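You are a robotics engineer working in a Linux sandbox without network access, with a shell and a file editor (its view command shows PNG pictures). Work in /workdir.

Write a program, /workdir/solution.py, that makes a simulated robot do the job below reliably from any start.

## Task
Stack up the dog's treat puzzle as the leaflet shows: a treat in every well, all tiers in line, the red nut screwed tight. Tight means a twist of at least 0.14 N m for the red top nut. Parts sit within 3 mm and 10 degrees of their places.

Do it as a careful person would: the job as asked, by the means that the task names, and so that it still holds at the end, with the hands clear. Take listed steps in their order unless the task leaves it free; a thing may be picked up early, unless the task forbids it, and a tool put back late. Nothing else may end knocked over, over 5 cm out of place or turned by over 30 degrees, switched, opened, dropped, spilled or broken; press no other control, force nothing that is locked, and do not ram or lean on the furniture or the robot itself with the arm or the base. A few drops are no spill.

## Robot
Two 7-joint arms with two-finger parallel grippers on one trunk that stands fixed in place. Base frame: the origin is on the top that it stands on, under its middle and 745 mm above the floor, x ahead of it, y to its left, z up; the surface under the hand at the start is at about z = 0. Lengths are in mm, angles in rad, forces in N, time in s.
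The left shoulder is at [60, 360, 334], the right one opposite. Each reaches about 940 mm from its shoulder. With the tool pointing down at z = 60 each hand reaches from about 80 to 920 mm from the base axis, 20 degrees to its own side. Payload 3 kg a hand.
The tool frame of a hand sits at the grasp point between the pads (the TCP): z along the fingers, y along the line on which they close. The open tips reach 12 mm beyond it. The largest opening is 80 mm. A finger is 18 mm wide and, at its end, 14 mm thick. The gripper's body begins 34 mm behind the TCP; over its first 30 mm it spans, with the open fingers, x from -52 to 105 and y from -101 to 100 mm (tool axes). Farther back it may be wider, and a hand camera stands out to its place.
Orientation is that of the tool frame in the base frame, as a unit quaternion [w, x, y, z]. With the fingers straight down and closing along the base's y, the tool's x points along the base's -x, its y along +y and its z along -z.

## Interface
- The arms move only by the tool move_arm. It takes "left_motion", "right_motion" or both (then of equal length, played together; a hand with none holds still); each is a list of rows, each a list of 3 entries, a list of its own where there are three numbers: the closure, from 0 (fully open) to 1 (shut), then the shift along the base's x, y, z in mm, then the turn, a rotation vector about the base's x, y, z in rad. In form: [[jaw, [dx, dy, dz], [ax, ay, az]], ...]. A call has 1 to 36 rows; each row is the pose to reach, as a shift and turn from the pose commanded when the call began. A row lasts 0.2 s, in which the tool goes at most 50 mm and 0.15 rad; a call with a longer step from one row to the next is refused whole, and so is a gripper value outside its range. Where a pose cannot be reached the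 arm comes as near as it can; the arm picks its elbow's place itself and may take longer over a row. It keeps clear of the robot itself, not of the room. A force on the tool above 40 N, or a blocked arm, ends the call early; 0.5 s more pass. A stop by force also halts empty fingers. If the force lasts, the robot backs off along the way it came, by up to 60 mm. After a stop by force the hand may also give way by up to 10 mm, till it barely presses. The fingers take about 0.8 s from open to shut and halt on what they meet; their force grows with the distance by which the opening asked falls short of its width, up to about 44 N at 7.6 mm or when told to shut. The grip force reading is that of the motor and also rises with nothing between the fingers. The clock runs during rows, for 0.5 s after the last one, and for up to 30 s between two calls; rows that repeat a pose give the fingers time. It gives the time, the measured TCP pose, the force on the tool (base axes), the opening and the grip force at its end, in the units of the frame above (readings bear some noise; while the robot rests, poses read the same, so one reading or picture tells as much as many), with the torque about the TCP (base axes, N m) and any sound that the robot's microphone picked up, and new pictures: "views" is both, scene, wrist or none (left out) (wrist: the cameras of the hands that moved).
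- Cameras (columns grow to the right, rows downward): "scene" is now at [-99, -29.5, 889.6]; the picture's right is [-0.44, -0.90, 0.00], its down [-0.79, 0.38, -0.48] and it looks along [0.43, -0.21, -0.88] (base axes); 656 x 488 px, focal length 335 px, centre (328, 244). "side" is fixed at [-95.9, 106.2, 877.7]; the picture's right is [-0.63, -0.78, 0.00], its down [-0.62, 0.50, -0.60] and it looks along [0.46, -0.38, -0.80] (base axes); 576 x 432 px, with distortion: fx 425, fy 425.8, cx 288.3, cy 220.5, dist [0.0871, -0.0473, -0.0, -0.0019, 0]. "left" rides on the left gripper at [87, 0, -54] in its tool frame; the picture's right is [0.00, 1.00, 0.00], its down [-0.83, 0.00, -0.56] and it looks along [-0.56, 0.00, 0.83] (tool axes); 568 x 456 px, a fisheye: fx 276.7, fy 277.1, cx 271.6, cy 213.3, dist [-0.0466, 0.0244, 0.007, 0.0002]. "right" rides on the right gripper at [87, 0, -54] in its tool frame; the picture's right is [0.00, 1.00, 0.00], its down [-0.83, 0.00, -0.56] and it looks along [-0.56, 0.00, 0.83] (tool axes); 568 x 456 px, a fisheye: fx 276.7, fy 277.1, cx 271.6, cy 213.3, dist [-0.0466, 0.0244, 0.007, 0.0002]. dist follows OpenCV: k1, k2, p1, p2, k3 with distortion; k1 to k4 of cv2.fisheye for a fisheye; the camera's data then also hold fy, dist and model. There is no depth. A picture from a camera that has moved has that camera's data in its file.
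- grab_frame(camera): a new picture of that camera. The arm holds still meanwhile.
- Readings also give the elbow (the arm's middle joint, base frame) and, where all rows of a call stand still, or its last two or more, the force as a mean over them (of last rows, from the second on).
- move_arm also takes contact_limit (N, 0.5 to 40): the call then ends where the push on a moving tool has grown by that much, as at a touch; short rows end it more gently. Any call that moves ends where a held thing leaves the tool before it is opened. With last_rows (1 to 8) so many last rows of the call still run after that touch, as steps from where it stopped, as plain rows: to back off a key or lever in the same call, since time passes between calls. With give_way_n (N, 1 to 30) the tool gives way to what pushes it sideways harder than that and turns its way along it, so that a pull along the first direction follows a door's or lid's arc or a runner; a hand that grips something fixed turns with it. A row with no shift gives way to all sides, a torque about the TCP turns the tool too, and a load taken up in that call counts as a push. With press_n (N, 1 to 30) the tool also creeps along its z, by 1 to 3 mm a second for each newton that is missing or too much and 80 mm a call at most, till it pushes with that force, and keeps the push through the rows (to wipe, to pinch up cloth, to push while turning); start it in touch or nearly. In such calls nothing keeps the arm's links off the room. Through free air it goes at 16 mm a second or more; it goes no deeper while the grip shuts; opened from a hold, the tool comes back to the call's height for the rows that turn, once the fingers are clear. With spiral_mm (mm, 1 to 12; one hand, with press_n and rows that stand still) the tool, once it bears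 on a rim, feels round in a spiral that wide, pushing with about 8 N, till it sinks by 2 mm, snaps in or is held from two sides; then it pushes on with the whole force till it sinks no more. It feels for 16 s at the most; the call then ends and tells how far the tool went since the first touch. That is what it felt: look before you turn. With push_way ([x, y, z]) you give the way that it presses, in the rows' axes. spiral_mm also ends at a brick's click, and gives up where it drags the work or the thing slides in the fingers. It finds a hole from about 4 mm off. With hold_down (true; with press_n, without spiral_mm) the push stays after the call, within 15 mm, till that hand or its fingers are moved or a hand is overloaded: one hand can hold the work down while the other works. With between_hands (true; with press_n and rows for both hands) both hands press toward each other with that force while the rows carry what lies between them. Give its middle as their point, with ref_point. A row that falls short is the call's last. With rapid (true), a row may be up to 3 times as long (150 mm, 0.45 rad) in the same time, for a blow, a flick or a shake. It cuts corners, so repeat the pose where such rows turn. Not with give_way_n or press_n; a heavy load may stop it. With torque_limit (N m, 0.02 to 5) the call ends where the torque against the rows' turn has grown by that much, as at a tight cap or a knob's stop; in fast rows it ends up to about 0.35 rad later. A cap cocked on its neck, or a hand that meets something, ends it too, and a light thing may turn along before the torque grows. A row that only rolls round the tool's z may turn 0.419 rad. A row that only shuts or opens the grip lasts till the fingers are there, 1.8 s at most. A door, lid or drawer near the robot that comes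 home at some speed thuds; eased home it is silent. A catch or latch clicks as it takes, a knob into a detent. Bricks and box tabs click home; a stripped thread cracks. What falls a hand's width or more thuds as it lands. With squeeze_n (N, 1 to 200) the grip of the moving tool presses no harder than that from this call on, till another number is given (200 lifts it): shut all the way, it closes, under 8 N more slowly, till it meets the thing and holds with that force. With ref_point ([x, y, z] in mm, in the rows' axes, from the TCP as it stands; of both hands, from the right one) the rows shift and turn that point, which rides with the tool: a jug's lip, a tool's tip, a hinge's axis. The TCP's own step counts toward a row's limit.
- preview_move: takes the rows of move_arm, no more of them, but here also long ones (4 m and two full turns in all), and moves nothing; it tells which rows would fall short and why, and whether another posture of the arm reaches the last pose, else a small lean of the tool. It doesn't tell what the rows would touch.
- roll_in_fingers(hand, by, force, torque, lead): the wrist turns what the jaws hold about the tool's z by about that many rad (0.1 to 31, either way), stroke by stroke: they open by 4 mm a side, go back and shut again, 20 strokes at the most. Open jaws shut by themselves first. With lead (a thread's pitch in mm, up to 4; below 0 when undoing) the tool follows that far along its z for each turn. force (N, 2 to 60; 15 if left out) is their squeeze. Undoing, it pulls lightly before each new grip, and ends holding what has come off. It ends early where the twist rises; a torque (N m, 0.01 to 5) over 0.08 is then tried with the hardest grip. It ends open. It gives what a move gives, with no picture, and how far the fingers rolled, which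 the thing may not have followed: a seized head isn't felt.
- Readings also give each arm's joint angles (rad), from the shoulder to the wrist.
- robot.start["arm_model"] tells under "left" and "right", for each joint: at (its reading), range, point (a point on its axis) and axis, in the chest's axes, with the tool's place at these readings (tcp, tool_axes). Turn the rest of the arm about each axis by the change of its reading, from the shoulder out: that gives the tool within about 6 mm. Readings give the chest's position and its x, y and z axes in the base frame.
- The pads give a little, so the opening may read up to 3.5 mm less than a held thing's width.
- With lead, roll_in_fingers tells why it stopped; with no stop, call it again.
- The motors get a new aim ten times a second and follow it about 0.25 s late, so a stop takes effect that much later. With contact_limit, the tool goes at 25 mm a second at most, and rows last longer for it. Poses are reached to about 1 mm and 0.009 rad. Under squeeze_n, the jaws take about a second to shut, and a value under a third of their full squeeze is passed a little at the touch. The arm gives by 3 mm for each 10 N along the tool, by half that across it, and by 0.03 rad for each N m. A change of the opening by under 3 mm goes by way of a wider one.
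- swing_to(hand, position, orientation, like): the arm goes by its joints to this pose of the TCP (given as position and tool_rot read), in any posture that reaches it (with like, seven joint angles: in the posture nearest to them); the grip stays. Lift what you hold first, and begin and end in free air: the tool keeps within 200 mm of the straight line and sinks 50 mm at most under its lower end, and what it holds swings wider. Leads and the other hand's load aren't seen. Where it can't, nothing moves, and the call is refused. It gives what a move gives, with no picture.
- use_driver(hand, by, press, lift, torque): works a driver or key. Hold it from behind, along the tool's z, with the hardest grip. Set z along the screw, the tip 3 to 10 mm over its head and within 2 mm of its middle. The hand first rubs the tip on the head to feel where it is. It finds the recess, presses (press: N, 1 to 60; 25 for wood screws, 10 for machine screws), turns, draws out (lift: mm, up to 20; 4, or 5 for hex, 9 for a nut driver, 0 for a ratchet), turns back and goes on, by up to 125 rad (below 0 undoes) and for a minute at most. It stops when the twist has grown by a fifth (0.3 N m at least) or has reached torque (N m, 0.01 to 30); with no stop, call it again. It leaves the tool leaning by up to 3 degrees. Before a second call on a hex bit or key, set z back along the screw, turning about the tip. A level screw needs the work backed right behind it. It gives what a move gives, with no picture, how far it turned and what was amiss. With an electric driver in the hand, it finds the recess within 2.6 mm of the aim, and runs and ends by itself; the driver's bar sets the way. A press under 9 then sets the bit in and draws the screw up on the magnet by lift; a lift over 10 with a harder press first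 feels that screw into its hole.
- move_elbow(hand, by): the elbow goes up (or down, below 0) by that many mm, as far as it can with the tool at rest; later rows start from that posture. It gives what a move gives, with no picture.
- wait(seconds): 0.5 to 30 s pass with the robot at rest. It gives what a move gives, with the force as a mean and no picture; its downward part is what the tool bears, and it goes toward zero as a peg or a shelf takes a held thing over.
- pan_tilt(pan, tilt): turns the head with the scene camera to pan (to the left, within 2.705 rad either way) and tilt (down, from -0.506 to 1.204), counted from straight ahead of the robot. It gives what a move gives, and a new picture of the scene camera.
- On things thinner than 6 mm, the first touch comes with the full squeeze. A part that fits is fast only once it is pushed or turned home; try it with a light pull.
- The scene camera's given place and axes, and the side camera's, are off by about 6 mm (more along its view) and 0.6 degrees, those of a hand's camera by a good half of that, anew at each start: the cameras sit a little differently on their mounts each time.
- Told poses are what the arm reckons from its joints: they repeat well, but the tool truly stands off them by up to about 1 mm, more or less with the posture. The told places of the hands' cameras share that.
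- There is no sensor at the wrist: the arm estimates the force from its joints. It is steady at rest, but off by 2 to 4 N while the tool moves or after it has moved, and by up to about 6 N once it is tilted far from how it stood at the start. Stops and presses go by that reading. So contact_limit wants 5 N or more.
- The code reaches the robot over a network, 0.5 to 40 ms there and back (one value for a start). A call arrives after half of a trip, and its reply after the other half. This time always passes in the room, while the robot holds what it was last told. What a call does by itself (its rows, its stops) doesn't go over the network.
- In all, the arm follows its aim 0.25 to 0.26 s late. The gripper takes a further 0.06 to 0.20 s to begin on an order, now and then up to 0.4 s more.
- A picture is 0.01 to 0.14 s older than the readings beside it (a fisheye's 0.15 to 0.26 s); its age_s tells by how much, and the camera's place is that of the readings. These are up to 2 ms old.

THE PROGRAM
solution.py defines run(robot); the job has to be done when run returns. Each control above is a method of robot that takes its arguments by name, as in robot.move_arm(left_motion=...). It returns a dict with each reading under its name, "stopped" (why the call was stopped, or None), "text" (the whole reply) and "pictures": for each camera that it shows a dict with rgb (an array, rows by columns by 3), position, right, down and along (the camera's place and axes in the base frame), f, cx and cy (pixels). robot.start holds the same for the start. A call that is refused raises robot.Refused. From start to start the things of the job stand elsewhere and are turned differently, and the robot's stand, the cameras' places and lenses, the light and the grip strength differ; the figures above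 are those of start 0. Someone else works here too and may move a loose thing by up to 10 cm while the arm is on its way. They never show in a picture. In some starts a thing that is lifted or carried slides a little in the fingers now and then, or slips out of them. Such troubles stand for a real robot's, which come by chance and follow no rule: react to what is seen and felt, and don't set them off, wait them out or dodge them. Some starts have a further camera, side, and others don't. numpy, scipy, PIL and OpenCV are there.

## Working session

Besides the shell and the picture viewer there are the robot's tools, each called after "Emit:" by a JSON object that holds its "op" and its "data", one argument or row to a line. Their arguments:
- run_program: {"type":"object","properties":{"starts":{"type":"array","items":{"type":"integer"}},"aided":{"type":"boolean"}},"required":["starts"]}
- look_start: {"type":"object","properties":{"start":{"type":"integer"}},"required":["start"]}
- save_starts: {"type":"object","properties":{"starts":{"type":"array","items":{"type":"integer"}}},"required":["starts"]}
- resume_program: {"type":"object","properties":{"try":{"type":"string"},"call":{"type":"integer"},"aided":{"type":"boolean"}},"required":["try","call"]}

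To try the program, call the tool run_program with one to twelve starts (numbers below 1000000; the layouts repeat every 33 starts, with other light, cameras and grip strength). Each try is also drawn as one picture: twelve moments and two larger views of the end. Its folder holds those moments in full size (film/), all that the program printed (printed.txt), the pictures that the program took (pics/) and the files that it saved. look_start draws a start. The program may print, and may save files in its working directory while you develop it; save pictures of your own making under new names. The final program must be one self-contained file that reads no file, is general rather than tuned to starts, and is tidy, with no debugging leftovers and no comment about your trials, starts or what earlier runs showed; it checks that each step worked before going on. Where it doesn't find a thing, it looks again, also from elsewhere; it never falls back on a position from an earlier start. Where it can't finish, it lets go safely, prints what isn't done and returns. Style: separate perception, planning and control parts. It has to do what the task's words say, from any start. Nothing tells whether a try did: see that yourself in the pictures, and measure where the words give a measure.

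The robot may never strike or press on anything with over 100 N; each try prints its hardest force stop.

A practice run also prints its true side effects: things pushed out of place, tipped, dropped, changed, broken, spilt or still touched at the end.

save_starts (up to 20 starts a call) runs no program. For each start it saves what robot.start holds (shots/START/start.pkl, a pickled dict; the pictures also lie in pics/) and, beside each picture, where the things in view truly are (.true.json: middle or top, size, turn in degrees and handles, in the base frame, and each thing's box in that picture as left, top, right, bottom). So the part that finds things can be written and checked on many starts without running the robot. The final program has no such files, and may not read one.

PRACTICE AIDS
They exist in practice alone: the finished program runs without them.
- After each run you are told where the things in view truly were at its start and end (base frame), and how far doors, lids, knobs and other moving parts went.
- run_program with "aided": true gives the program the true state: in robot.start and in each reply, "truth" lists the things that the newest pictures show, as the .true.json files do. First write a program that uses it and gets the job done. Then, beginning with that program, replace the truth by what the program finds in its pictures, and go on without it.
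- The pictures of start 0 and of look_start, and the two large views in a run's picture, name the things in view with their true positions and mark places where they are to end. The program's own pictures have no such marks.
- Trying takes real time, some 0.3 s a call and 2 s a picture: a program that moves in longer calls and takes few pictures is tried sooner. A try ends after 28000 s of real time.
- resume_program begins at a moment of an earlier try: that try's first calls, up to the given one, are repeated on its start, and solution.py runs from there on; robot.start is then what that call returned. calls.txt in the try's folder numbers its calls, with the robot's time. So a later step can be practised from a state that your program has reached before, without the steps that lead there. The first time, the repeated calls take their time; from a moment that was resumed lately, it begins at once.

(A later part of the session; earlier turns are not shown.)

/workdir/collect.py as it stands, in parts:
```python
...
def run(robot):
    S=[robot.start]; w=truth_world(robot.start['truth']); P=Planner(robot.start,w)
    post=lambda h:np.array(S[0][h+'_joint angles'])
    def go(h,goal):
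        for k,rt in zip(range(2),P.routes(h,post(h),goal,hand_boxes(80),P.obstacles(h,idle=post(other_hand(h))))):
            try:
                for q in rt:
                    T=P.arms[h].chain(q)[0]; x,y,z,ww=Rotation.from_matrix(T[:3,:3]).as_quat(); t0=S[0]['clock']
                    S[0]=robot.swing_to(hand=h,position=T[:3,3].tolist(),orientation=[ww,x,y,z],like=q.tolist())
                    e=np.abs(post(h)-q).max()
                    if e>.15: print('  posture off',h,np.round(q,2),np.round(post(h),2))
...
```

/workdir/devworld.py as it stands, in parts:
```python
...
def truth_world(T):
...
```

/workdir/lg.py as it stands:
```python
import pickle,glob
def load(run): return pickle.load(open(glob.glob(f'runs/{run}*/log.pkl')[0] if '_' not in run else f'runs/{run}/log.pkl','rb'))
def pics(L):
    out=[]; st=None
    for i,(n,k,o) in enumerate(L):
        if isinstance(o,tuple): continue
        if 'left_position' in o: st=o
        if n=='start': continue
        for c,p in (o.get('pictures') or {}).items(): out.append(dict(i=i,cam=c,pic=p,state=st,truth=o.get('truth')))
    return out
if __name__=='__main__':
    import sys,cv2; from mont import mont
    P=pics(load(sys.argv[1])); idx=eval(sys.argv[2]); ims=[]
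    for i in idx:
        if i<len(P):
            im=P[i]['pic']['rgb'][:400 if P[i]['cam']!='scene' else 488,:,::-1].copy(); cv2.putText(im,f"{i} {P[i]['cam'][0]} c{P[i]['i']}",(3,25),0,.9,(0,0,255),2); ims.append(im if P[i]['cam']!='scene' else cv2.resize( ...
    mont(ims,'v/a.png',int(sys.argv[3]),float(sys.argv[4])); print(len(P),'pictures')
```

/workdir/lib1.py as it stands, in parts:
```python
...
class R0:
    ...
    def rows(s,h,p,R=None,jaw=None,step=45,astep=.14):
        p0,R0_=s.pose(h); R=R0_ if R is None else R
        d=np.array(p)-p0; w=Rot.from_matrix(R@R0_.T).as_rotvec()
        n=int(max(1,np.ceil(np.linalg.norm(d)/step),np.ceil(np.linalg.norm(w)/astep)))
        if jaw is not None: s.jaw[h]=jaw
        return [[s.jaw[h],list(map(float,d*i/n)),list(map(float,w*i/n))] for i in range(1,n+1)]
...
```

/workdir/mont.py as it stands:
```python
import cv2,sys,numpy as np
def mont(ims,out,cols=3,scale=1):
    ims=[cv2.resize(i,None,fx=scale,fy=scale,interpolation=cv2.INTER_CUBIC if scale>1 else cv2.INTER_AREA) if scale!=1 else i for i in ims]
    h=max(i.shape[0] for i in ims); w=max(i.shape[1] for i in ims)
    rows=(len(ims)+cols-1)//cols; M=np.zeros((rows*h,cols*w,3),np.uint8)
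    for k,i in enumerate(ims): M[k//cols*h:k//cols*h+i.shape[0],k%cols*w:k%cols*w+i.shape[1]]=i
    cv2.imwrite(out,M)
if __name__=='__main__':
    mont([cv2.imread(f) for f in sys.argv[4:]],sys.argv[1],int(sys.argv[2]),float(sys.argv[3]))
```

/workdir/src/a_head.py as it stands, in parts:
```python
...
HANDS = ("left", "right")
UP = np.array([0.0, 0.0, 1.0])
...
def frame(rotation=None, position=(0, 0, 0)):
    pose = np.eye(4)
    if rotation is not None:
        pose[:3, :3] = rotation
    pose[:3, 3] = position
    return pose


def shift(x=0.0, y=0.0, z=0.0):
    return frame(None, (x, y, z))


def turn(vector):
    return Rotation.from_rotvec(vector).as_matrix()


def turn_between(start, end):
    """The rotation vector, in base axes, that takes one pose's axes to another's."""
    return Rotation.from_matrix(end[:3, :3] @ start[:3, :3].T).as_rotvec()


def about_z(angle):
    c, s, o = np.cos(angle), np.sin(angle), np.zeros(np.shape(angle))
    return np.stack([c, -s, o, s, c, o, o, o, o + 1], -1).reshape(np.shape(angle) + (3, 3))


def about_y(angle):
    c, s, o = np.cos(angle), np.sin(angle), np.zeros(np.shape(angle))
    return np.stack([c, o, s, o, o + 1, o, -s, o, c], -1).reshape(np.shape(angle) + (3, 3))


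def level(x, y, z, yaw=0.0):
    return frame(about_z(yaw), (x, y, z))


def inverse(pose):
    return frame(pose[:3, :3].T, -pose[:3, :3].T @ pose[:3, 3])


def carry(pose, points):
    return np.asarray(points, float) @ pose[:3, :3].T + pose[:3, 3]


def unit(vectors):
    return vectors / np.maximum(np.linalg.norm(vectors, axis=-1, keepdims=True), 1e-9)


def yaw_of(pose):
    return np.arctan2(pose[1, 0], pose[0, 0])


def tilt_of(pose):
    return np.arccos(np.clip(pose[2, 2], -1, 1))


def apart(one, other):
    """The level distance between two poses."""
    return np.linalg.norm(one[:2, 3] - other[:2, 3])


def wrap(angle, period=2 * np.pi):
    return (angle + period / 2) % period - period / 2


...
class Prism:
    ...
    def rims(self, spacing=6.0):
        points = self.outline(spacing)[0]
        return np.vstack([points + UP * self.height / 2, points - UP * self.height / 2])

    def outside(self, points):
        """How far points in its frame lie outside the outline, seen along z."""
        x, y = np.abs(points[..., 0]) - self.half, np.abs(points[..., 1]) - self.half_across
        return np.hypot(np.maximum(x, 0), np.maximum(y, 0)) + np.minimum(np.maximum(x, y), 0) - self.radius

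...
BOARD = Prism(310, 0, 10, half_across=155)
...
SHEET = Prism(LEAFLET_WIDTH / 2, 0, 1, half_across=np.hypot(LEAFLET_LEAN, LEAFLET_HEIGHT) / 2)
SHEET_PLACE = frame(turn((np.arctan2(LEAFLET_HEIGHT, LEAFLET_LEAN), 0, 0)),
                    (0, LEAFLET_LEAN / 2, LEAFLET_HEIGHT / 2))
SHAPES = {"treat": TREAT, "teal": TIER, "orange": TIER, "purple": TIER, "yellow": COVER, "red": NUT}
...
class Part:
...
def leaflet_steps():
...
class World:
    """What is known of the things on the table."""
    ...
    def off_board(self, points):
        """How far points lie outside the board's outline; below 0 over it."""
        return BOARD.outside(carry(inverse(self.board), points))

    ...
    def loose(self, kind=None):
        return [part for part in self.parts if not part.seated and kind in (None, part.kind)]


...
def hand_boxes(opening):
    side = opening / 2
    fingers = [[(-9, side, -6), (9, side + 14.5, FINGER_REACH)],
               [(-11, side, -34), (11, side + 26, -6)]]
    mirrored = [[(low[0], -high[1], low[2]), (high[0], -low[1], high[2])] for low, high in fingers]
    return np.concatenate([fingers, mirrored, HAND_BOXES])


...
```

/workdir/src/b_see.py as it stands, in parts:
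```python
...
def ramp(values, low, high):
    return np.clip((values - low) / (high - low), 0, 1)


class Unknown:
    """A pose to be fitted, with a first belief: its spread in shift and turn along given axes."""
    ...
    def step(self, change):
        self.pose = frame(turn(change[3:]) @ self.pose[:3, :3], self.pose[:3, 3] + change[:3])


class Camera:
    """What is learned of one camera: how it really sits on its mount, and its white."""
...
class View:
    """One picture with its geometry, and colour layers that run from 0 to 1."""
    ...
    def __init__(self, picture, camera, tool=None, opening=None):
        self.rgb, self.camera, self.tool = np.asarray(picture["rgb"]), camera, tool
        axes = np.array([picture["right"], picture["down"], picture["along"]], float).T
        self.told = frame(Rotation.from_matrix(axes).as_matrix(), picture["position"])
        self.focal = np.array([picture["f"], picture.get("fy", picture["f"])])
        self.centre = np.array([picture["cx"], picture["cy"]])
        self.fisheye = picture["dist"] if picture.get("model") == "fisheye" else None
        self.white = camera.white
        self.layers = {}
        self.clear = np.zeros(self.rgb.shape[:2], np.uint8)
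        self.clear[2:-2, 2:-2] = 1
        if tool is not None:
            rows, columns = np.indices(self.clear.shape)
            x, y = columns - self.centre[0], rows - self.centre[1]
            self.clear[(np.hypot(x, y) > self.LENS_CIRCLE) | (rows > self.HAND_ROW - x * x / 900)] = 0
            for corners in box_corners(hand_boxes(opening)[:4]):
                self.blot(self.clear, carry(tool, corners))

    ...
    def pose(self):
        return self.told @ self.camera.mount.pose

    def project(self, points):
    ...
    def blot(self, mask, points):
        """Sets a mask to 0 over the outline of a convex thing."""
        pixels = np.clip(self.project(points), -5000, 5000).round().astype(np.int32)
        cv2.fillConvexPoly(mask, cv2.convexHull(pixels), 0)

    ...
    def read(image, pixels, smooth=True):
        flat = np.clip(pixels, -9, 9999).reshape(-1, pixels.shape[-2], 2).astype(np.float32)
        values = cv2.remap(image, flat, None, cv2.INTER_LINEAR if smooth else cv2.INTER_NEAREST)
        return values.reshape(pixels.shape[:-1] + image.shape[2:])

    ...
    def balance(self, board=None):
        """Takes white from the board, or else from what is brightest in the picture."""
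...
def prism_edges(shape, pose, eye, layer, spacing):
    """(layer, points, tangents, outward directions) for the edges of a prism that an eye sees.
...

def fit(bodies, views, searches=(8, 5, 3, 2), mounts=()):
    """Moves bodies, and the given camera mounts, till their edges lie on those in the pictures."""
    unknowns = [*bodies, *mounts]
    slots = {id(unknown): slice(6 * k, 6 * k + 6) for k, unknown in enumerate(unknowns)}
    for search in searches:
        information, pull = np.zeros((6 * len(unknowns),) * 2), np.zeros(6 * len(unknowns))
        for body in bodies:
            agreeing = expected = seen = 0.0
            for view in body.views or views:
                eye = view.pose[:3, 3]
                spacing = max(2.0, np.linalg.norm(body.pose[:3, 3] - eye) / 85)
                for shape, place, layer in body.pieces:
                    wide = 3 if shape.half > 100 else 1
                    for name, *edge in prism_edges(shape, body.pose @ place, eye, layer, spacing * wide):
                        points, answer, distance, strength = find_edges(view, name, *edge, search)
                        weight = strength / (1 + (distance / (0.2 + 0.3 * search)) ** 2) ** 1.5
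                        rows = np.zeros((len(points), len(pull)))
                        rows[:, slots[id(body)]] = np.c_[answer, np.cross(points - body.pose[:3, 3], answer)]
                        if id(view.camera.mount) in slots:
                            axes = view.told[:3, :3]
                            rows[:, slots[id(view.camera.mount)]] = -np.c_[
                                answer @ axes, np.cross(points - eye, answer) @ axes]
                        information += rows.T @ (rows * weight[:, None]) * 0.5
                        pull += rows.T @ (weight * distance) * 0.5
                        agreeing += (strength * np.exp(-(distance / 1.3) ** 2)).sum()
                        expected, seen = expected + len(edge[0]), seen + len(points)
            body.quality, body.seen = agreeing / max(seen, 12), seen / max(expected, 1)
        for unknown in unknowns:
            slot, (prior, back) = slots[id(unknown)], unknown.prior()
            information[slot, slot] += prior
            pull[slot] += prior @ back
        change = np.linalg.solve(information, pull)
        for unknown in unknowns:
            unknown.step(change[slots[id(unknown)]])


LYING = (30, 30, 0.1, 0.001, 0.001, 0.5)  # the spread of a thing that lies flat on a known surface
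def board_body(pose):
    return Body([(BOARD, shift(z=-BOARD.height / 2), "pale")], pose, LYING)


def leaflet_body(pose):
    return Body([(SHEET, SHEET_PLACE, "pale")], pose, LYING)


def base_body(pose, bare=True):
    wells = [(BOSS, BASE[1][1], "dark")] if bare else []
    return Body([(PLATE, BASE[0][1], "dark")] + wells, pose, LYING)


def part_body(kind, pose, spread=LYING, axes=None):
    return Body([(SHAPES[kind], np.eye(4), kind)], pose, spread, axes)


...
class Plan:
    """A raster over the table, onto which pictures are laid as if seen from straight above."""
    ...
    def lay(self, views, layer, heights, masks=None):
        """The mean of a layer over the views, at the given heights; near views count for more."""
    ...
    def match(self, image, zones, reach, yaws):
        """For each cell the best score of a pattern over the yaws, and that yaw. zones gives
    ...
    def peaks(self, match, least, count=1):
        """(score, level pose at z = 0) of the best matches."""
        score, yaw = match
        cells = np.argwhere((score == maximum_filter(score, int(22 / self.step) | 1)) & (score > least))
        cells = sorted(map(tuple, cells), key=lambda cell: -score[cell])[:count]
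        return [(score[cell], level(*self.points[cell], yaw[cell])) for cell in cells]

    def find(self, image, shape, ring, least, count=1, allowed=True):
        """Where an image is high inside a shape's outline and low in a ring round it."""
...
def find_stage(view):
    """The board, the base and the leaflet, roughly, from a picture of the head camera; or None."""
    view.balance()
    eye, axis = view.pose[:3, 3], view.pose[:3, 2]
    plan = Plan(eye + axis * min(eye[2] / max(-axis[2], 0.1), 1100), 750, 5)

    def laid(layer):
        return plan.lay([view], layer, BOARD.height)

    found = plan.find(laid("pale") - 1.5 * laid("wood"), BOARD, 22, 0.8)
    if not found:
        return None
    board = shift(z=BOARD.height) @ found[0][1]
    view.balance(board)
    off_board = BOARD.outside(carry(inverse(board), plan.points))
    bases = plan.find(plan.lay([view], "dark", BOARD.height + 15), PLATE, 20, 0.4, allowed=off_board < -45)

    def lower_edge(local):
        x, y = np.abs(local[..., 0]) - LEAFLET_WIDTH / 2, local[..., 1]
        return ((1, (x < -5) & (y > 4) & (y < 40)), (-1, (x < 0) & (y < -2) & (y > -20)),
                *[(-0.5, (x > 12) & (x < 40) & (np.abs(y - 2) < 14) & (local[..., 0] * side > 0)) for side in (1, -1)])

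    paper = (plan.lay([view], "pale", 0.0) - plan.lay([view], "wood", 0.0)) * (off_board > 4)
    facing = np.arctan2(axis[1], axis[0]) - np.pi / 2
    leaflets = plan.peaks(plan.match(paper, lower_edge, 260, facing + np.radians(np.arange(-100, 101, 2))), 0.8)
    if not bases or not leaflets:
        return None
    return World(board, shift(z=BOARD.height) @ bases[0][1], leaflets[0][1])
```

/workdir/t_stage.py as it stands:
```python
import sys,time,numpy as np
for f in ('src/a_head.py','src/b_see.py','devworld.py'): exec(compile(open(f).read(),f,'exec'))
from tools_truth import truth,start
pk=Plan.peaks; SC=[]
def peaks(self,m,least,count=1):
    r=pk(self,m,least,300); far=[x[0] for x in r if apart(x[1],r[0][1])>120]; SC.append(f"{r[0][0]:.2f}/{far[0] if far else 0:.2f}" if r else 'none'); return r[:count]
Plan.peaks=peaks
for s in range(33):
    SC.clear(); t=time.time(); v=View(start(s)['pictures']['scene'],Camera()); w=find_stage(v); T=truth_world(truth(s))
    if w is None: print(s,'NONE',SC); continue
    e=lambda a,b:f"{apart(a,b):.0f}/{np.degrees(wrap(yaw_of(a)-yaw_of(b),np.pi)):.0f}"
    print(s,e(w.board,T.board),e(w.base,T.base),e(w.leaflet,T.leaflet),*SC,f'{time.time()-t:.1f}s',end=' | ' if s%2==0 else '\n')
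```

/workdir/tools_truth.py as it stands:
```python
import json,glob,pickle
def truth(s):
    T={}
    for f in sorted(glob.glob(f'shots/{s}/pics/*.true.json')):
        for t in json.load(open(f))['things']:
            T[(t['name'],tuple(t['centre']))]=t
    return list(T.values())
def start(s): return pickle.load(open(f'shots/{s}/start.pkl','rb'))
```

```bash
cd /workdir && python3 - <<'E'
s=open('src/b_see.py').read()
s=s.replace('''    leaflets = plan.peaks(plan.match(paper, lower_edge, 260, facing + np.radians(np.arange(-100, 101, 2))), 0.8)
    if not bases or not leaflets:
        return None
    return World(board, shift(z=BOARD.height) @ bases[0][1], leaflets[0][1])
''','''    edges = plan.match(paper, lower_edge, 260, facing + np.radians(np.arange(-100, 101, 2)))
    leaflets = [(score + 2 * printed(view, pose), pose) for score, pose in plan.peaks(edges, 1.0, 60)]
    if not bases or not leaflets:
        return None
    return World(board, shift(z=BOARD.height) @ bases[0][1], max(leaflets, key=lambda pair: pair[0])[1])


def printed(view, leaflet):
    """How much of the sheet's face is covered with print, if the leaflet stands at this pose."""
    patch = np.mgrid[-45:46:6, -35:36:6, :1].reshape(3, -1).T
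    middles = np.mgrid[-150:151:100, -100:61:80, :1].reshape(3, -1).T
    points = carry(leaflet @ SHEET_PLACE, middles[:, None] + patch)
    light = view.read(view.layer("light"), view.project(points))
    return ramp(np.median(np.abs(np.diff(light)), axis=1), 0.01, 0.05).mean()
''')
s+='''

def settle_stage(world, views):
    """Fits the board, the base and the leaflet in the hands' pictures, and with them how the
    cameras sit. Returns whether the base was found."""
    for view in views:
        view.balance(world.board)
    board, base, leaflet = board_body(world.board), base_body(world.base), leaflet_body(world.leaflet)
    fit([board, base, leaflet], views, (30, 22, 15, 10, 7))
    world.board, world.base, world.leaflet = board.pose, base.pose, leaflet.pose
    parts = [part_body(part.kind, part.pose, spread_of(part.pose))
             for part in find_parts(world, views) if part.shape.half]
    mounts = list({id(view.camera): view.camera.mount for view in views}.values())
    fit([board, base, leaflet, *parts], views, (7, 5, 4, 3, 2, 2), mounts)
    world.board, world.base, world.leaflet = board.pose, base.pose, leaflet.pose
    return base.quality > 0.3


def spread_of(pose):
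    return LYING if tilt_of(pose) < 0.02 else (30, 30, 3, 0.1, 0.1, 0.5)


def open_ground(world, view, robot_balls=()):
    """A mask of the pixels in which a loose part may show."""
    mask = view.clear.copy()
    view.blot(mask, carry(world.leaflet @ SHEET_PLACE, SHEET.rims(20)))
    for part in world.parts:
        if part.seated:
            view.blot(mask, carry(part.pose, part.shape.rims() * 1.08))
    return mask


def lowered(world, shape, pose):
    """The pose moved up or down till the part rests on the board or the table."""
    skin = carry(pose, shape.skin(3))
    return shift(z=-(skin[:, 2] - world.ground(skin)).min()) @ pose


def examine(world, kind, guess, views):
    """The best fit of a part near a guess: flat, leaning on the board's edge or on its side."""
    shape = SHAPES[kind]
    x, y = guess[:2, 3]
    outline = carry(guess, shape.outline(4)[0])
    on_board = world.off_board(outline) < 0
    tries = []
    for height in {BOARD.height * on_board.any(), BOARD.height * (world.off_board(guess[:3, 3]) < 6)}:
        tries.append((0.08, part_body(kind, level(x, y, height + shape.height / 2, yaw_of(guess)))))
    if np.abs(world.off_board(outline)).min() < 8:
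        middle, steps = guess[:3, 3], np.eye(3)[:2]
        outward = unit(np.r_[world.off_board(middle + steps) - world.off_board(middle - steps), 0])
        for angle in (0.12, 0.28) if shape.half else (0.42, 0.6):
            pose = frame(turn(np.cross(UP, outward) * angle) @ about_z(yaw_of(guess)), (x, y, 0))
            spread = (30, 30, 3, 0.1, 0.1, 0.5) if shape.half else (30, 30, 1, 0.08, 0.03, 0.5)
            axes = np.stack([np.cross(UP, outward), -outward, UP], 1)
            tries.append((0.0, part_body(kind, lowered(world, shape, pose), spread, axes)))
    if not shape.half:
        for yaw in np.arange(6) * np.pi / 6:
            pose = frame(about_z(yaw) @ about_y(np.pi / 2), (x, y, world.ground(guess[:3, 3]) + shape.radius))
            tries.append((0.0, part_body(kind, pose)))
    for _, body in tries:
        fit([body], views, (9, 6, 4, 3, 2) if shape.half else (6, 4, 3, 2))
    return max(tries, key=lambda pair: pair[1].quality * (1 + pair[0]))[1]


def find_parts(world, views, kinds=("teal", "orange", "purple", "yellow", "red", "treat")):
    """The loose parts that these pictures show."""
    plan = Plan(world.board[:2, 3], 560, 2.5)
    masks = [open_ground(world, view) for view in views]
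    ground = world.ground(plan.points)
    found = []
    for kind in kinds:
        shape = SHAPES[kind]
        wanted = sum(step.kind == kind for step in leaflet_steps())
        wanted -= sum(part.kind == kind for part in world.parts if part.seated)
        image = plan.lay(views, kind, ground + shape.height * 0.65, masks)
        free = np.ones(image.shape, bool)
        for part in found + [part for part in world.loose() if part.kind not in kinds]:
            free &= part.shape.outside(carry(inverse(part.pose), plan.points)) > 5
        bodies = [examine(world, kind, guess, views)
                  for _, guess in plan.find(image, shape, 8, 0.2, 2 * wanted, free)]
        for body in sorted(bodies, key=lambda body: -body.quality):
            alone = all(apart(body.pose, part.pose) > 14 for part in found)
            if wanted and alone and body.quality > 0.3:
                found.append(Part(kind, body.pose, views=list(views)))
                found[-1].quality = body.quality
                wanted -= 1
    return found
'''
open('src/b_see.py','w').write(s)
E
cat > devsee.py <<'E'
from lg import *
def qpose(p,q): return frame(Rotation.from_quat([*q[1:],q[0]]).as_matrix(),p)
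def mkview(e,cams):
    c=e['cam']; st=e['state']
    return View(e['pic'],cams[c]) if c=='scene' else View(e['pic'],cams[c],qpose(st[c+'_position'],st[c+'_tool_rot']),st[c+'_opening'])
def draw(view,bodies,scale=2,box=None,layer=None):
    im=view.rgb[...,::-1] if layer is None else cv2.cvtColor((np.clip(view.layer(layer),0,1)*255).astype(np.uint8),cv2.COLOR_GRAY2BGR)
    im=cv2.resize(np.where(view.clear[...,None]>0,im,im//2),None,fx=scale,fy=scale,interpolation=cv2.INTER_CUBIC)
    for b in bodies:
        for shape,place,layer in b.pieces:
            for name,P,t,o in prism_edges(shape,b.pose@place,view.pose[:3,3],layer,3):
                for u in (view.project(P)+.5)*scale-.5:
                    if 0<=u[0]<im.shape[1] and 0<=u[1]<im.shape[0]: cv2.circle(im,tuple((u*16).astype(int).tolist()),10,(0,255,0),-1,cv2.LINE_AA,4)
    if box is not None:
        c,r=box; u=(view.project(c)*scale).astype(int); im=cv2.getRectSubPix(im,(2*r,2*r),tuple(map(float,u)))
    return im
E
cat > t_survey.py <<'E'
import sys,time,numpy as np,glob,pickle
for f in ('src/a_head.py','src/b_see.py','devworld.py','devsee.py'): exec(compile(open(f).read(),f,'exec'))
np.set_printoptions(precision=1,suppress=True,linewidth=200)
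def survey(run):
    L=load(run); cams={c:Camera() for c in ('scene','left','right')}
    w=find_stage(View(L[0][2]['pictures']['scene'],cams['scene']))
    E=[e for e in pics(L) if e['cam']!='scene']; O=[e for e in E if e['pic']['position'][2]>240]; V=[mkview(e,cams) for e in O]
    ok=settle_stage(w,V); w.parts=find_parts(w,V); return L,cams,w,E,O,V,ok
if __name__=='__main__':
  runs=sorted(glob.glob('runs/01[34]_*'))
  for run in eval('runs'+sys.argv[1]):
    t=time.time(); L,cams,w,E,O,V,ok=survey(run[5:])
    from tools_truth import truth; T=truth_world(truth(int(run.split('start')[1])%33))
    e=lambda a,b:f"{(a-b)[:2,3]} {np.degrees(wrap(yaw_of(a)-yaw_of(b),np.pi)):.1f}"
    print(run[9:],len(V),ok,'board',e(w.board,T.board),'base',e(w.base,T.base),'leaf',e(w.leaflet,T.leaflet),'mounts',cams['left'].mount.pose[:3,3],cams['right'].mount.pose[:3,3],f'{time.time()-t:.0f}s')
    out=[]
    for p in T.parts:
        c=[q for q in w.parts if q.kind==p.kind and apart(q.pose,p.pose)<15]
        if not c: out.append(f'MISS-{p.kind}{p.pose[:2,3]}'); continue
        q=c[0]; w.parts.remove(q); a,b=np.degrees([tilt_of(p.pose),min(tilt_of(q.pose),np.pi-tilt_of(q.pose))])
        out.append(f"{p.kind[:3]} {np.linalg.norm((p.pose-q.pose)[:3,3]):.1f} q{q.quality*100:.0f}"+(f" t{a:.0f}>{b:.0f}" if max(a,b)>1 else ''))
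    print('   ',', '.join(out),*[f'EXTRA-{q.kind}{q.pose[:2,3]} q{q.quality:.2f}' for q in w.parts],flush=True)
E
export OMP_NUM_THREADS=1; python3 t_stage.py | tr '|' '\n' | awk '{print $1":"$4}' | tr '\n' ' '; echo; (python3 t_survey.py '[::2]' > /tmp/p1.txt 2>&1 & python3 t_survey.py '[1::2]' > /tmp/p2.txt 2>&1; wait); cat /tmp/p1.txt /tmp/p2.txt
```

```text
0:8/-1 1:26/1 2:16/-0 3:5/-1 4:3/0 5:18/0 6:5/-2 7:21/-2 8:15/-1 9:24/0 10:11/-0 11:6/-0 12:7/-1 13:28/0 14:12/0 15:10/0 16:17/-0 17:14/-0 18:18/-1 19:10/-0 20:5/-1 21:5/0 22:20/-1 23:7/1 24:24/1 25:10/-0 26:21/-0 27:19/-1 28:9/0 29:5/1 30:26/-0 31:13/-2 32:9/-1 : 
start26 6 True board [0.9 0.5] -0.2 base [1.3 0.4] -0.2 leaf [6.6 0.2] 0.1 mounts [ 1.  -0.9 -2.4] [-2.5 -4.4 -2.5] 11s
    tea 1.1 q84, ora 2.6 q82, pur 2.0 q82, yel 2.1 q86, tre 2.2 q70 t90>90, tre 2.4 q72, tre 2.1 q71, tre 1.7 q79, tre 1.7 q64 t90>90, tre 2.4 q79, tre 2.3 q72, tre 0.4 q79, red 7.2 q63 t25>0
start1 6 True board [-0.9 -0.2] 0.6 base [-0.1 -0.6] 0.6 leaf [2.6 3. ] 0.8 mounts [ 2.3  1.1 -4.6] [1.2 1.1 0.4] 11s
    tea 3.5 q90 t8>9, ora 4.2 q84, pur 4.2 q83 t5>6, yel 1.5 q84, tre 1.2 q81, tre 1.4 q79, tre 3.4 q69, tre 2.7 q77, tre 3.3 q75, tre 1.5 q81, tre 2.5 q80, tre 1.5 q76, red 7.1 q61 t24>0
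start20 6 True board [-1.   0.1] 0.2 base [-0.6  0. ] 0.2 leaf [3.7 2.4] 0.3 mounts [ 4.5 -2.5 -0.4] [3.1 0.7 4.8] 10s
    tea 1.6 q90, ora 1.9 q91, pur 2.5 q92, yel 0.6 q86, tre 2.8 q80, tre 0.3 q81, tre 1.7 q85, tre 6.4 q61 t90>0, tre 1.5 q84, tre 1.4 q85, tre 2.7 q77 t33>36, tre 1.8 q75, red 2.2 q55
start22 6 True board [-1.5  0.2] 0.3 base [-0.7 -0.5] 0.3 leaf [2.6 3.4] 0.3 mounts [-0.8  2.  -4.9] [-0.3  6.8  0.1] 12s
    tea 2.0 q93 t8>8, ora 5.6 q57 t13>13, pur 2.5 q91, yel 0.4 q89, tre 1.4 q84, tre 1.4 q83, tre 2.5 q72, tre 2.1 q90, tre 2.7 q84, tre 0.3 q89, tre 1.8 q87, tre 1.0 q86, red 6.9 q62 t25>0
start3 6 True board [-1.   1.5] 0.0 base [-0.4  0.7] 0.1 leaf [4.3 2.9] -0.3 mounts [ 0.3 -1.  -3.5] [ 0.4 -2.9 -5.9] 11s
    tea 2.0 q94 t6>6, ora 2.4 q86, pur 2.4 q88 t7>9, yel 0.7 q85, tre 1.1 q84, tre 1.3 q86, tre 2.2 q83, tre 1.6 q86, tre 2.8 q65 t33>33, tre 1.5 q85, tre 1.5 q84, tre 1.1 q64 t30>35, red 2.1 q45
start6 5 True board [-0.2  0.1] 0.7 base [ 0.3 -0.1] 0.8 leaf [2.3 4.9] 0.8 mounts [-1.6 -0.2 -8.7] [3.7 2.9 9.5] 9s
    tea 5.2 q73, ora 3.1 q77, pur 5.3 q79, yel 2.7 q79, tre 3.8 q65, tre 2.4 q70, tre 1.4 q71, tre 4.1 q78 t39>40, tre 2.0 q62, tre 4.6 q74 t30>35, tre 9.6 q61, tre 2.7 q72, red 1.7 q44
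start5 6 True board [-1.  -1.1] 0.2 base [-0.3 -1.2] 0.2 leaf [2.9 1.4] 0.2 mounts [ 3.6  2.7 -4.3] [-2.3  0.9  2.2] 10s
    tea 1.7 q83 t6>6, ora 0.4 q88, pur 2.5 q92 t10>10, yel 3.0 q90 t7>7, tre 3.0 q79, tre 1.7 q73 t90>90, tre 2.8 q80, tre 1.0 q72, tre 1.5 q74, tre 2.2 q75, tre 1.5 q76, tre 0.8 q72 t90>90, red 0.4 q46
start16 6 True board [-1.  -0.3] 0.4 base [-0.5 -0.2] 0.4 leaf [2.8 3. ] 0.5 mounts [  1.9  -1.5 -10.4] [0.1 1.7 1. ] 10s
    tea 2.3 q85, ora 1.9 q86, pur 2.6 q88, yel 1.0 q85, tre 0.8 q75, tre 2.1 q85 t33>38, tre 1.6 q78, tre 1.0 q82, tre 2.3 q81, tre 0.6 q71 t90>90, tre 2.6 q79, tre 0.8 q82, red 6.8 q59 t0>28
start21 6 True board [-0.7 -0.5] 0.3 base [ 0.3 -1.3] 0.3 leaf [2.4 2.1] 0.4 mounts [-0.9  0.9 -5.9] [-0.4 -0.2 -3.1] 10s
    tea 2.1 q85 t7>9, ora 1.4 q81, pur 1.5 q78, yel 2.4 q88, tre 2.0 q71, tre 2.2 q78, tre 2.4 q76, tre 0.8 q76, tre 1.6 q69, tre 2.8 q77, tre 2.1 q76 t37>38, tre 0.5 q78, red 7.0 q53 t0>35
start29 6 True board [-0.6 -0. ] 0.2 base [0.  0.2] 0.3 leaf [4.2 1.6] 0.4 mounts [ 1.3  1.5 -2.5] [ 0.9  1.6 -3.9] 10s
    tea 0.8 q84, ora 2.1 q80, pur 2.3 q80, yel 1.0 q80, tre 1.2 q72, tre 1.9 q74, tre 1.1 q72, tre 1.1 q70 t90>90, tre 1.7 q75, tre 1.7 q77, tre 2.4 q72, tre 0.7 q76, red 2.3 q50
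start32 6 True board [-0.5  0.7] 0.1 base [0.3 0.6] 0.2 leaf [3.8 2.6] 0.1 mounts [ 0.9  3.  -9.1] [ 0.2  0.7 -1.8] 10s
    tea 1.5 q81, ora 1.1 q83 t4>5, pur 1.2 q83, yel 1.2 q82, tre 0.9 q76, tre 1.3 q80, tre 1.6 q76, tre 0.7 q67 t39>39, tre 1.4 q70, tre 1.5 q77, tre 1.2 q74, tre 0.6 q68 t90>90, red 1.1 q47
start9 6 True board [-0.5 -0.7] 0.7 base [ 0.5 -1.1] 0.5 leaf [3.2 3.1] 0.8 mounts [-0.3 -0.2 -6.6] [5.2 2.2 0.7] 10s
    tea 4.3 q84 t8>10, ora 2.1 q79, pur 3.5 q91, yel 1.6 q82, tre 2.4 q65, tre 1.6 q77, tre 3.6 q66, tre 2.9 q72, tre 2.9 q74 t90>90, tre 1.7 q76, tre 3.8 q69, tre 3.6 q76, red 2.1 q43
```

```bash
cd /workdir && cat > t_ovl.py <<'E'
import sys; src=open('t_survey.py').read(); exec(src[:src.index("if __name__")])
from mont import mont
L,cams,w,E,O,V,ok=survey(sys.argv[1])
B=[board_body(w.board),base_body(w.base),leaflet_body(w.leaflet)]+[part_body(p.kind,p.pose) for p in w.parts]
mont([draw(V[i],B,1.7)[:640] for i in eval(sys.argv[2])],'v/a.png',2,1)
E
OMP_NUM_THREADS=1 python3 t_ovl.py 014_start9 '[0,2,4,5]'
```

```text
(no output)
```

View /workdir/v/a.png

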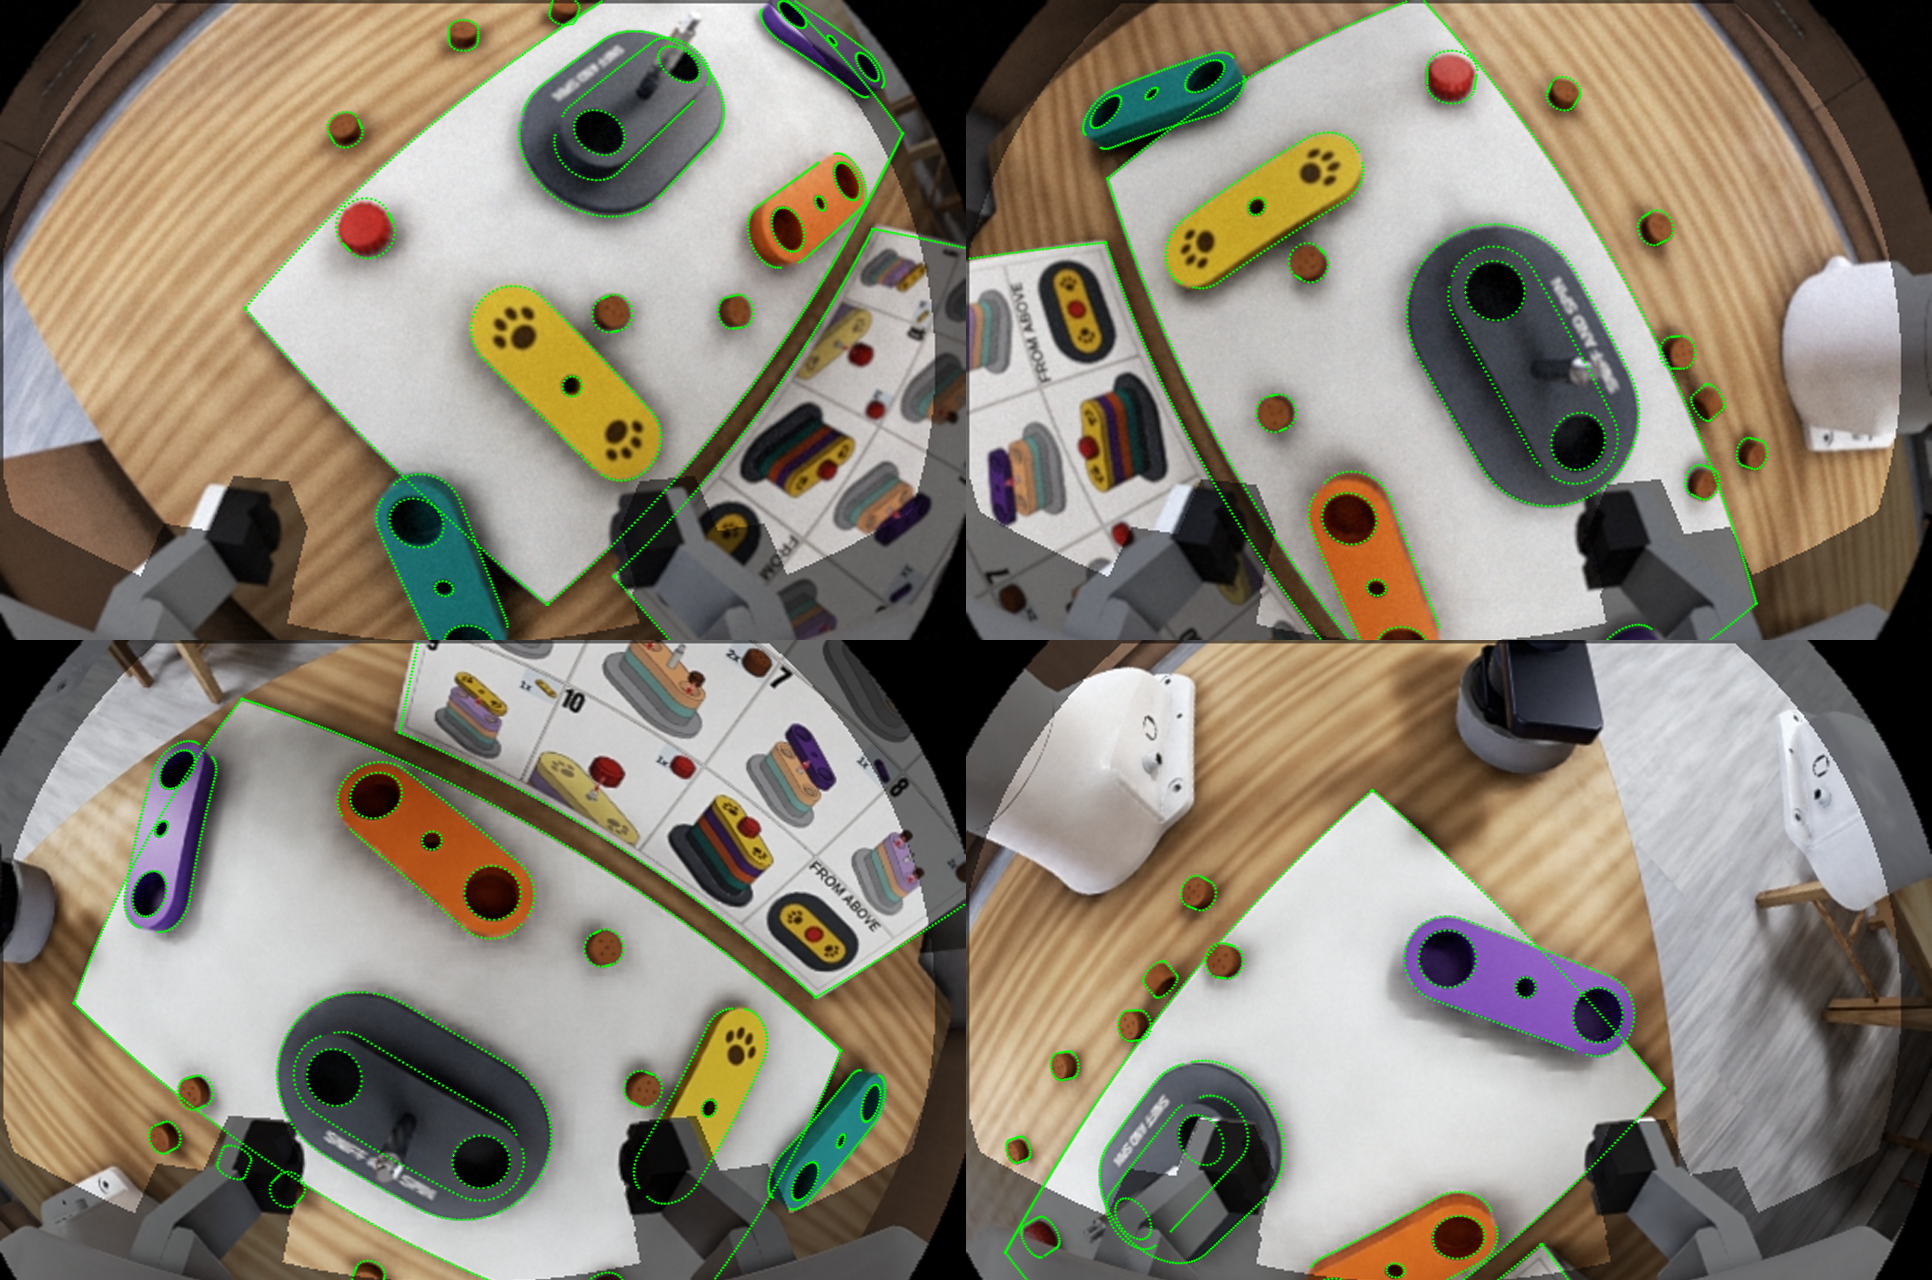

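```bash
cd /workdir && python3 - <<'E'
s=open('src/b_see.py').read()
s=s.replace('''        self.white = camera.white
        self.layers = {}
        self.clear = np.zeros(self.rgb.shape[:2], np.uint8)
        self.clear[2:-2, 2:-2] = 1
        if tool is not None:
''','''        self.sway = Unknown(np.eye(4), (0.4, 0.4, 0.4, 0.001, 0.001, 0.001))  # of the arm, off its readings
        self.white, self.opening, self.layers = camera.white, opening, {}
        self.mask_hand()

    def mask_hand(self):
        self.clear = np.zeros(self.rgb.shape[:2], np.uint8)
        self.clear[2:-2, 2:-2] = 1
        if self.tool is not None:
''').replace('''hand_boxes(opening)[:4]):
                self.blot(self.clear, carry(tool, corners))''','''hand_boxes(self.opening)[:4]):
                self.blot(self.clear, carry(self.tool, corners))''')
s=s.replace("return self.told @ self.camera.mount.pose","return self.told @ self.camera.mount.pose @ self.sway.pose")
s=s.replace('''def fit(bodies, views, searches=(8, 5, 3, 2), mounts=()):
    """Moves bodies, and the given camera mounts, till their edges lie on those in the pictures."""
    unknowns = [*bodies, *mounts]
''','''def fit(bodies, views, searches=(8, 5, 3, 2), cameras=False):
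    """Moves bodies, and the cameras too if asked, till their edges lie on those in the pictures."""
    unknowns = list(bodies)
    if cameras:
        unknowns += [*{view.camera.mount for view in views}, *(view.sway for view in views)]
''')
s=s.replace('''                        if id(view.camera.mount) in slots:
                            axes = view.told[:3, :3]
                            rows[:, slots[id(view.camera.mount)]] = -np.c_[
                                answer @ axes, np.cross(points - eye, answer) @ axes]
''','''                        if cameras:
                            axes = view.told[:3, :3]
                            rows[:, slots[id(view.camera.mount)]] = rows[:, slots[id(view.sway)]] = -np.c_[
                                answer @ axes, np.cross(points - eye, answer) @ axes]
''')
s=s.replace('''    mounts = list({id(view.camera): view.camera.mount for view in views}.values())
    fit([board, base, leaflet, *parts], views, (7, 5, 4, 3, 2, 2), mounts)
''','''    fit([board, base, *parts], views, (7, 5, 4, 3, 2, 2), cameras=True)
    fit([leaflet], views)
    for view in views:
        view.mask_hand()
''')
s=s.replace("slots = {id(unknown): slice","slots = {unknown: slice").replace("slots[id(body)]","slots[body]").replace("slots[id(view.camera.mount)]","slots[view.camera.mount]").replace("slots[id(view.sway)]","slots[view.sway]").replace("slots[id(unknown)]","slots[unknown]")
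open('src/b_see.py','w').write(s)
E
cat > t_cal.py <<'E'
import sys; src=open('t_survey.py').read(); exec(src[:src.index("if __name__")])
from tools_truth import truth
for run in sys.argv[1:]:
    L=load(run); T=truth_world(truth(int(run.split('start')[1])%33)); E=[e for e in pics(L) if e['cam']!='scene']
    cams={c:Camera() for c in HANDS}; V=[mkview(e,cams) for e in E]
    for v in V: v.balance(T.board)
    # each view on its own against the true things: its own camera offset
    print(run)
    for e,v in zip(E,V):
        v.camera=Camera(); v.camera.mount.spread*=3
        B=[board_body(T.board),base_body(T.base)]+[part_body(p.kind,p.pose) for p in T.parts if p.shape.half and tilt_of(p.pose)<.01]
        for b in B: b.spread=np.array([.3,.3,.1,.001,.001,.005 if b.pieces[0][0].half<100 else .0005])
        fit(B,[v],(16,12,8,5,3,2,2,2),cameras=True); M=v.camera.mount.pose
        q=np.array(e['state'][e['cam']+'_joint angles'])
        pt=carry(inverse(v.told),carry(v.tool,(0,0,85.))); d=(carry(v.pose,pt)-carry(v.told,pt))@v.tool[:3,:3]
        print('  ',e['cam'][0],np.round(v.told[:3,3]),M[:3,3],np.degrees(turn_between(np.eye(4),M)).round(2).tolist(),'at85',d,'q',[round(b.quality,2) for b in B[:2]])
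E
export OMP_NUM_THREADS=1; python3 t_cal.py 013_start5 014_start16 014_start6 013_start26
```

```text
013_start5
   r [ 548. -400.  320.] [-3.4  2.6  3.7] [-0.14, 0.21, -0.02] at85 [-4.6 -2.9  1.4] q [np.float64(0.81), np.float64(0.55)]
   r [ 358. -422.  320.] [-1.8  2.3  2.8] [-0.02, -0.01, 0.07] at85 [-3.6 -1.8  1. ] q [np.float64(0.8), np.float64(0.59)]
   r [ 428. -252.  320.] [-3.7  1.8  2.3] [-0.19, 0.1, 0.02] at85 [-3.3 -3.4  0.6] q [np.float64(0.84), np.float64(0.59)]
   r [ 383. -450.  187.] [-4.3  0.   3.4] [-0.84, 0.3, 0.04] at85 [-3.9 -3.5  1.5] q [np.float64(0.79), np.float64(0.52)]
   r [ 383. -448.  187.] [-0.8  1.9  4.8] [0.09, -0.82, -0.08] at85 [-4.1 -3.2  3.1] q [np.float64(0.72), np.float64(0.72)]
   r [ 624. -461.  187.] [-1.9  2.1  2. ] [-0.27, -0.24, 0.24] at85 [-3.5 -2.6  0.1] q [np.float64(0.71), np.float64(0.0)]
   r [ 673. -474.  180.] [ 0.5 -1.6  0.6] [-0.2, -0.38, -0.56] at85 [ 0.5 -0.7  1.1] q [np.float64(0.75), np.float64(0.0)]
   r [ 690. -411.  193.] [-1.9  2.9  3. ] [-0.09, -0.08, 0.07] at85 [-4.3 -2.1  0.7] q [np.float64(0.73), np.float64(0.0)]
   l [ 286. -280.  319.] [ 3.1  4.9 -4.4] [-0.08, -0.2, -0.21] at85 [-1.8  2.5 -6.5] q [np.float64(0.81), np.float64(0.63)]
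   l [ 408. -202.  319.] [ 3.   2.1 -4.5] [-0.11, -0.08, -0.12] at85 [ 0.5  2.8 -5. ] q [np.float64(0.88), np.float64(0.54)]
   l [224. -76. 319.] [ 1.2 -0.7 -3.3] [-0.76, 0.5, -0.12] at85 [ 0.6  2.6 -3.5] q [np.float64(0.84), np.float64(0.48)]
   l [183.  35. 191.] [ 2.   1.7 -4.9] [0.17, 0.19, -0.26] at85 [ 1.7  2.5 -4.7] q [np.float64(0.68), np.float64(0.0)]
014_start16
   r [ 549. -400.  320.] [-1.3 -1.1  1.1] [-0.47, 0.05, 0.15] at85 [-0.9 -1.1  0.8] q [np.float64(0.85), np.float64(0.54)]
   r [ 358. -421.  321.] [-0.7  3.1  2.2] [0.17, 0.06, 0.06] at85 [-3.4 -0.5  0.3] q [np.float64(0.89), np.float64(0.59)]
   r [ 428. -252.  320.] [-1.7  2.2  1.4] [0.0, 0.27, 0.12] at85 [-2.6 -0.9 -0. ] q [np.float64(0.83), np.float64(0.6)]
   r [ 485. -544.  187.] [-2.5  0.7  4.4] [-0.26, 0.35, 0.02] at85 [-3.7 -1.4  2.8] q [np.float64(0.83), np.float64(0.39)]
   r [ 485. -544.  188.] [0.1 0.2 0.4] [-0.03, 0.01, 0.15] at85 [-0.4  0.2  0.2] q [np.float64(0.84), np.float64(0.0)]
   r [ 325. -388.  187.] [-0.3 -0.3  1.5] [-0.45, -0.18, 0.05] at85 [-1.7 -0.8  0.7] q [np.float64(0.94), np.float64(0.58)]
   r [ 326. -388.  188.] [-0.6  2.3  2.3] [0.04, -0.06, 0.11] at85 [-3.1 -0.8  0.7] q [np.float64(0.94), np.float64(0.53)]
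   l [ 286. -281.  318.] [ -0.3   0.8 -10.7] [0.05, 0.03, 0.05] at85 [ 5.5 -0.2 -9.3] q [np.float64(0.73), np.float64(0.59)]
   l [ 406. -202.  319.] [ 3.7 -2.  -9.7] [-0.33, -0.33, 0.11] at85 [ 6.4  2.7 -7.4] q [np.float64(0.79), np.float64(0.56)]
   l [222. -75. 318.] [ 0.9 -1.  -9.7] [-0.37, 0.11, 0.19] at85 [ 5.3  1.3 -8. ] q [np.float64(0.82), np.float64(0.62)]
014_start6
   r [ 549. -399.  320.] [1.8 0.6 9.6] [-0.2, -0.18, 0.16] at85 [-6.4  1.3  7.3] q [np.float64(0.92), np.float64(0.5)]
   r [ 357. -421.  320.] [ 0.8  3.6 10.4] [0.09, -0.03, 0.15] at85 [-8.7  0.8  6.7] q [np.float64(0.9), np.float64(0.57)]
   r [ 429. -251.  320.] [2.5 1.6 9.8] [-0.11, 0.2, 0.17] at85 [-7.2  3.1  7.1] q [np.float64(0.94), np.float64(0.57)]
   r [ 578. -494.  188.] [ 1.1  2.  10.6] [0.11, -0.13, 0.18] at85 [-7.4  0.7  7.8] q [np.float64(0.84), np.float64(0.75)]
   r [ 628. -508.  181.] [ 3.3 -0.5 10.1] [-0.68, -0.11, 0.23] at85 [-6.9  3.1  7.6] q [np.float64(0.83), np.float64(0.0)]
   r [ 548. -530.  187.] [3.4 1.  9.6] [-0.14, -0.81, 0.13] at85 [-6.6  1.2  7.1] q [np.float64(0.81), np.float64(0.74)]
   r [ 596. -543.  180.] [ 3.4 -0.   9.9] [-0.73, 0.03, 0.34] at85 [-7.3  3.5  7.1] q [np.float64(0.75), np.float64(0.0)]
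   l [ 288. -281.  319.] [-2.2  0.6 -9. ] [-0.06, 0.15, 0.35] at85 [ 4.4 -1.7 -7.8] q [np.float64(0.88), np.float64(0.56)]
   l [ 408. -203.  319.] [ 1.4  1.5 -6.6] [0.31, -0.47, 0.25] at85 [ 3.3  0.1 -5.8] q [np.float64(0.77), np.float64(0.56)]
013_start26
   r [ 549. -400.  320.] [-1.9 -3.6 -1.8] [0.28, -0.05, -0.06] at85 [ 4.7 -2.1  1. ] q [np.float64(0.77), np.float64(0.53)]
   r [ 357. -421.  321.] [-2.6 -2.9 -2.1] [0.17, 0.15, -0.05] at85 [ 4.1 -2.2  0.2] q [np.float64(0.9), np.float64(0.57)]
   r [ 428. -251.  320.] [-2.2 -4.9 -2.2] [0.17, 0.19, 0.04] at85 [ 5.7 -1.7  1.2] q [np.float64(0.85), np.float64(0.6)]
   l [ 288. -280.  319.] [ 1.5  0.8 -3.7] [-0.05, 0.36, -0.46] at85 [ 1.3  2.5 -3.6] q [np.float64(0.82), np.float64(0.61)]
   l [ 408. -202.  318.] [-1.  -0.7 -2.7] [-0.31, 0.11, -0.41] at85 [ 1.3 -0.7 -2.3] q [np.float64(0.83), np.float64(0.56)]
   l [225. -75. 318.] [-1.5 -2.2 -2.1] [-0.07, 0.46, -0.38] at85 [ 2.8 -0.3 -0.6] q [np.float64(0.8), np.float64(0.62)]
   l [129. -33. 186.] [-0.9  0.7 -2.4] [0.33, -0.1, -0.61] at85 [ 1.6 -1.3 -1.9] q [np.float64(0.67), np.float64(0.0)]
   l [129. -33. 185.] [-1.1 -1.4 -3.5] [0.03, 0.86, -0.24] at85 [ 3.3  1.3 -2.1] q [np.float64(0.72), np.float64(0.9)]
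   l [  78. -147.  186.] [ 0.2 -1.9  3. ] [0.06, 0.05, -0.46] at85 [0.  0.3 3.6] q [np.float64(0.85), np.float64(0.0)]
```

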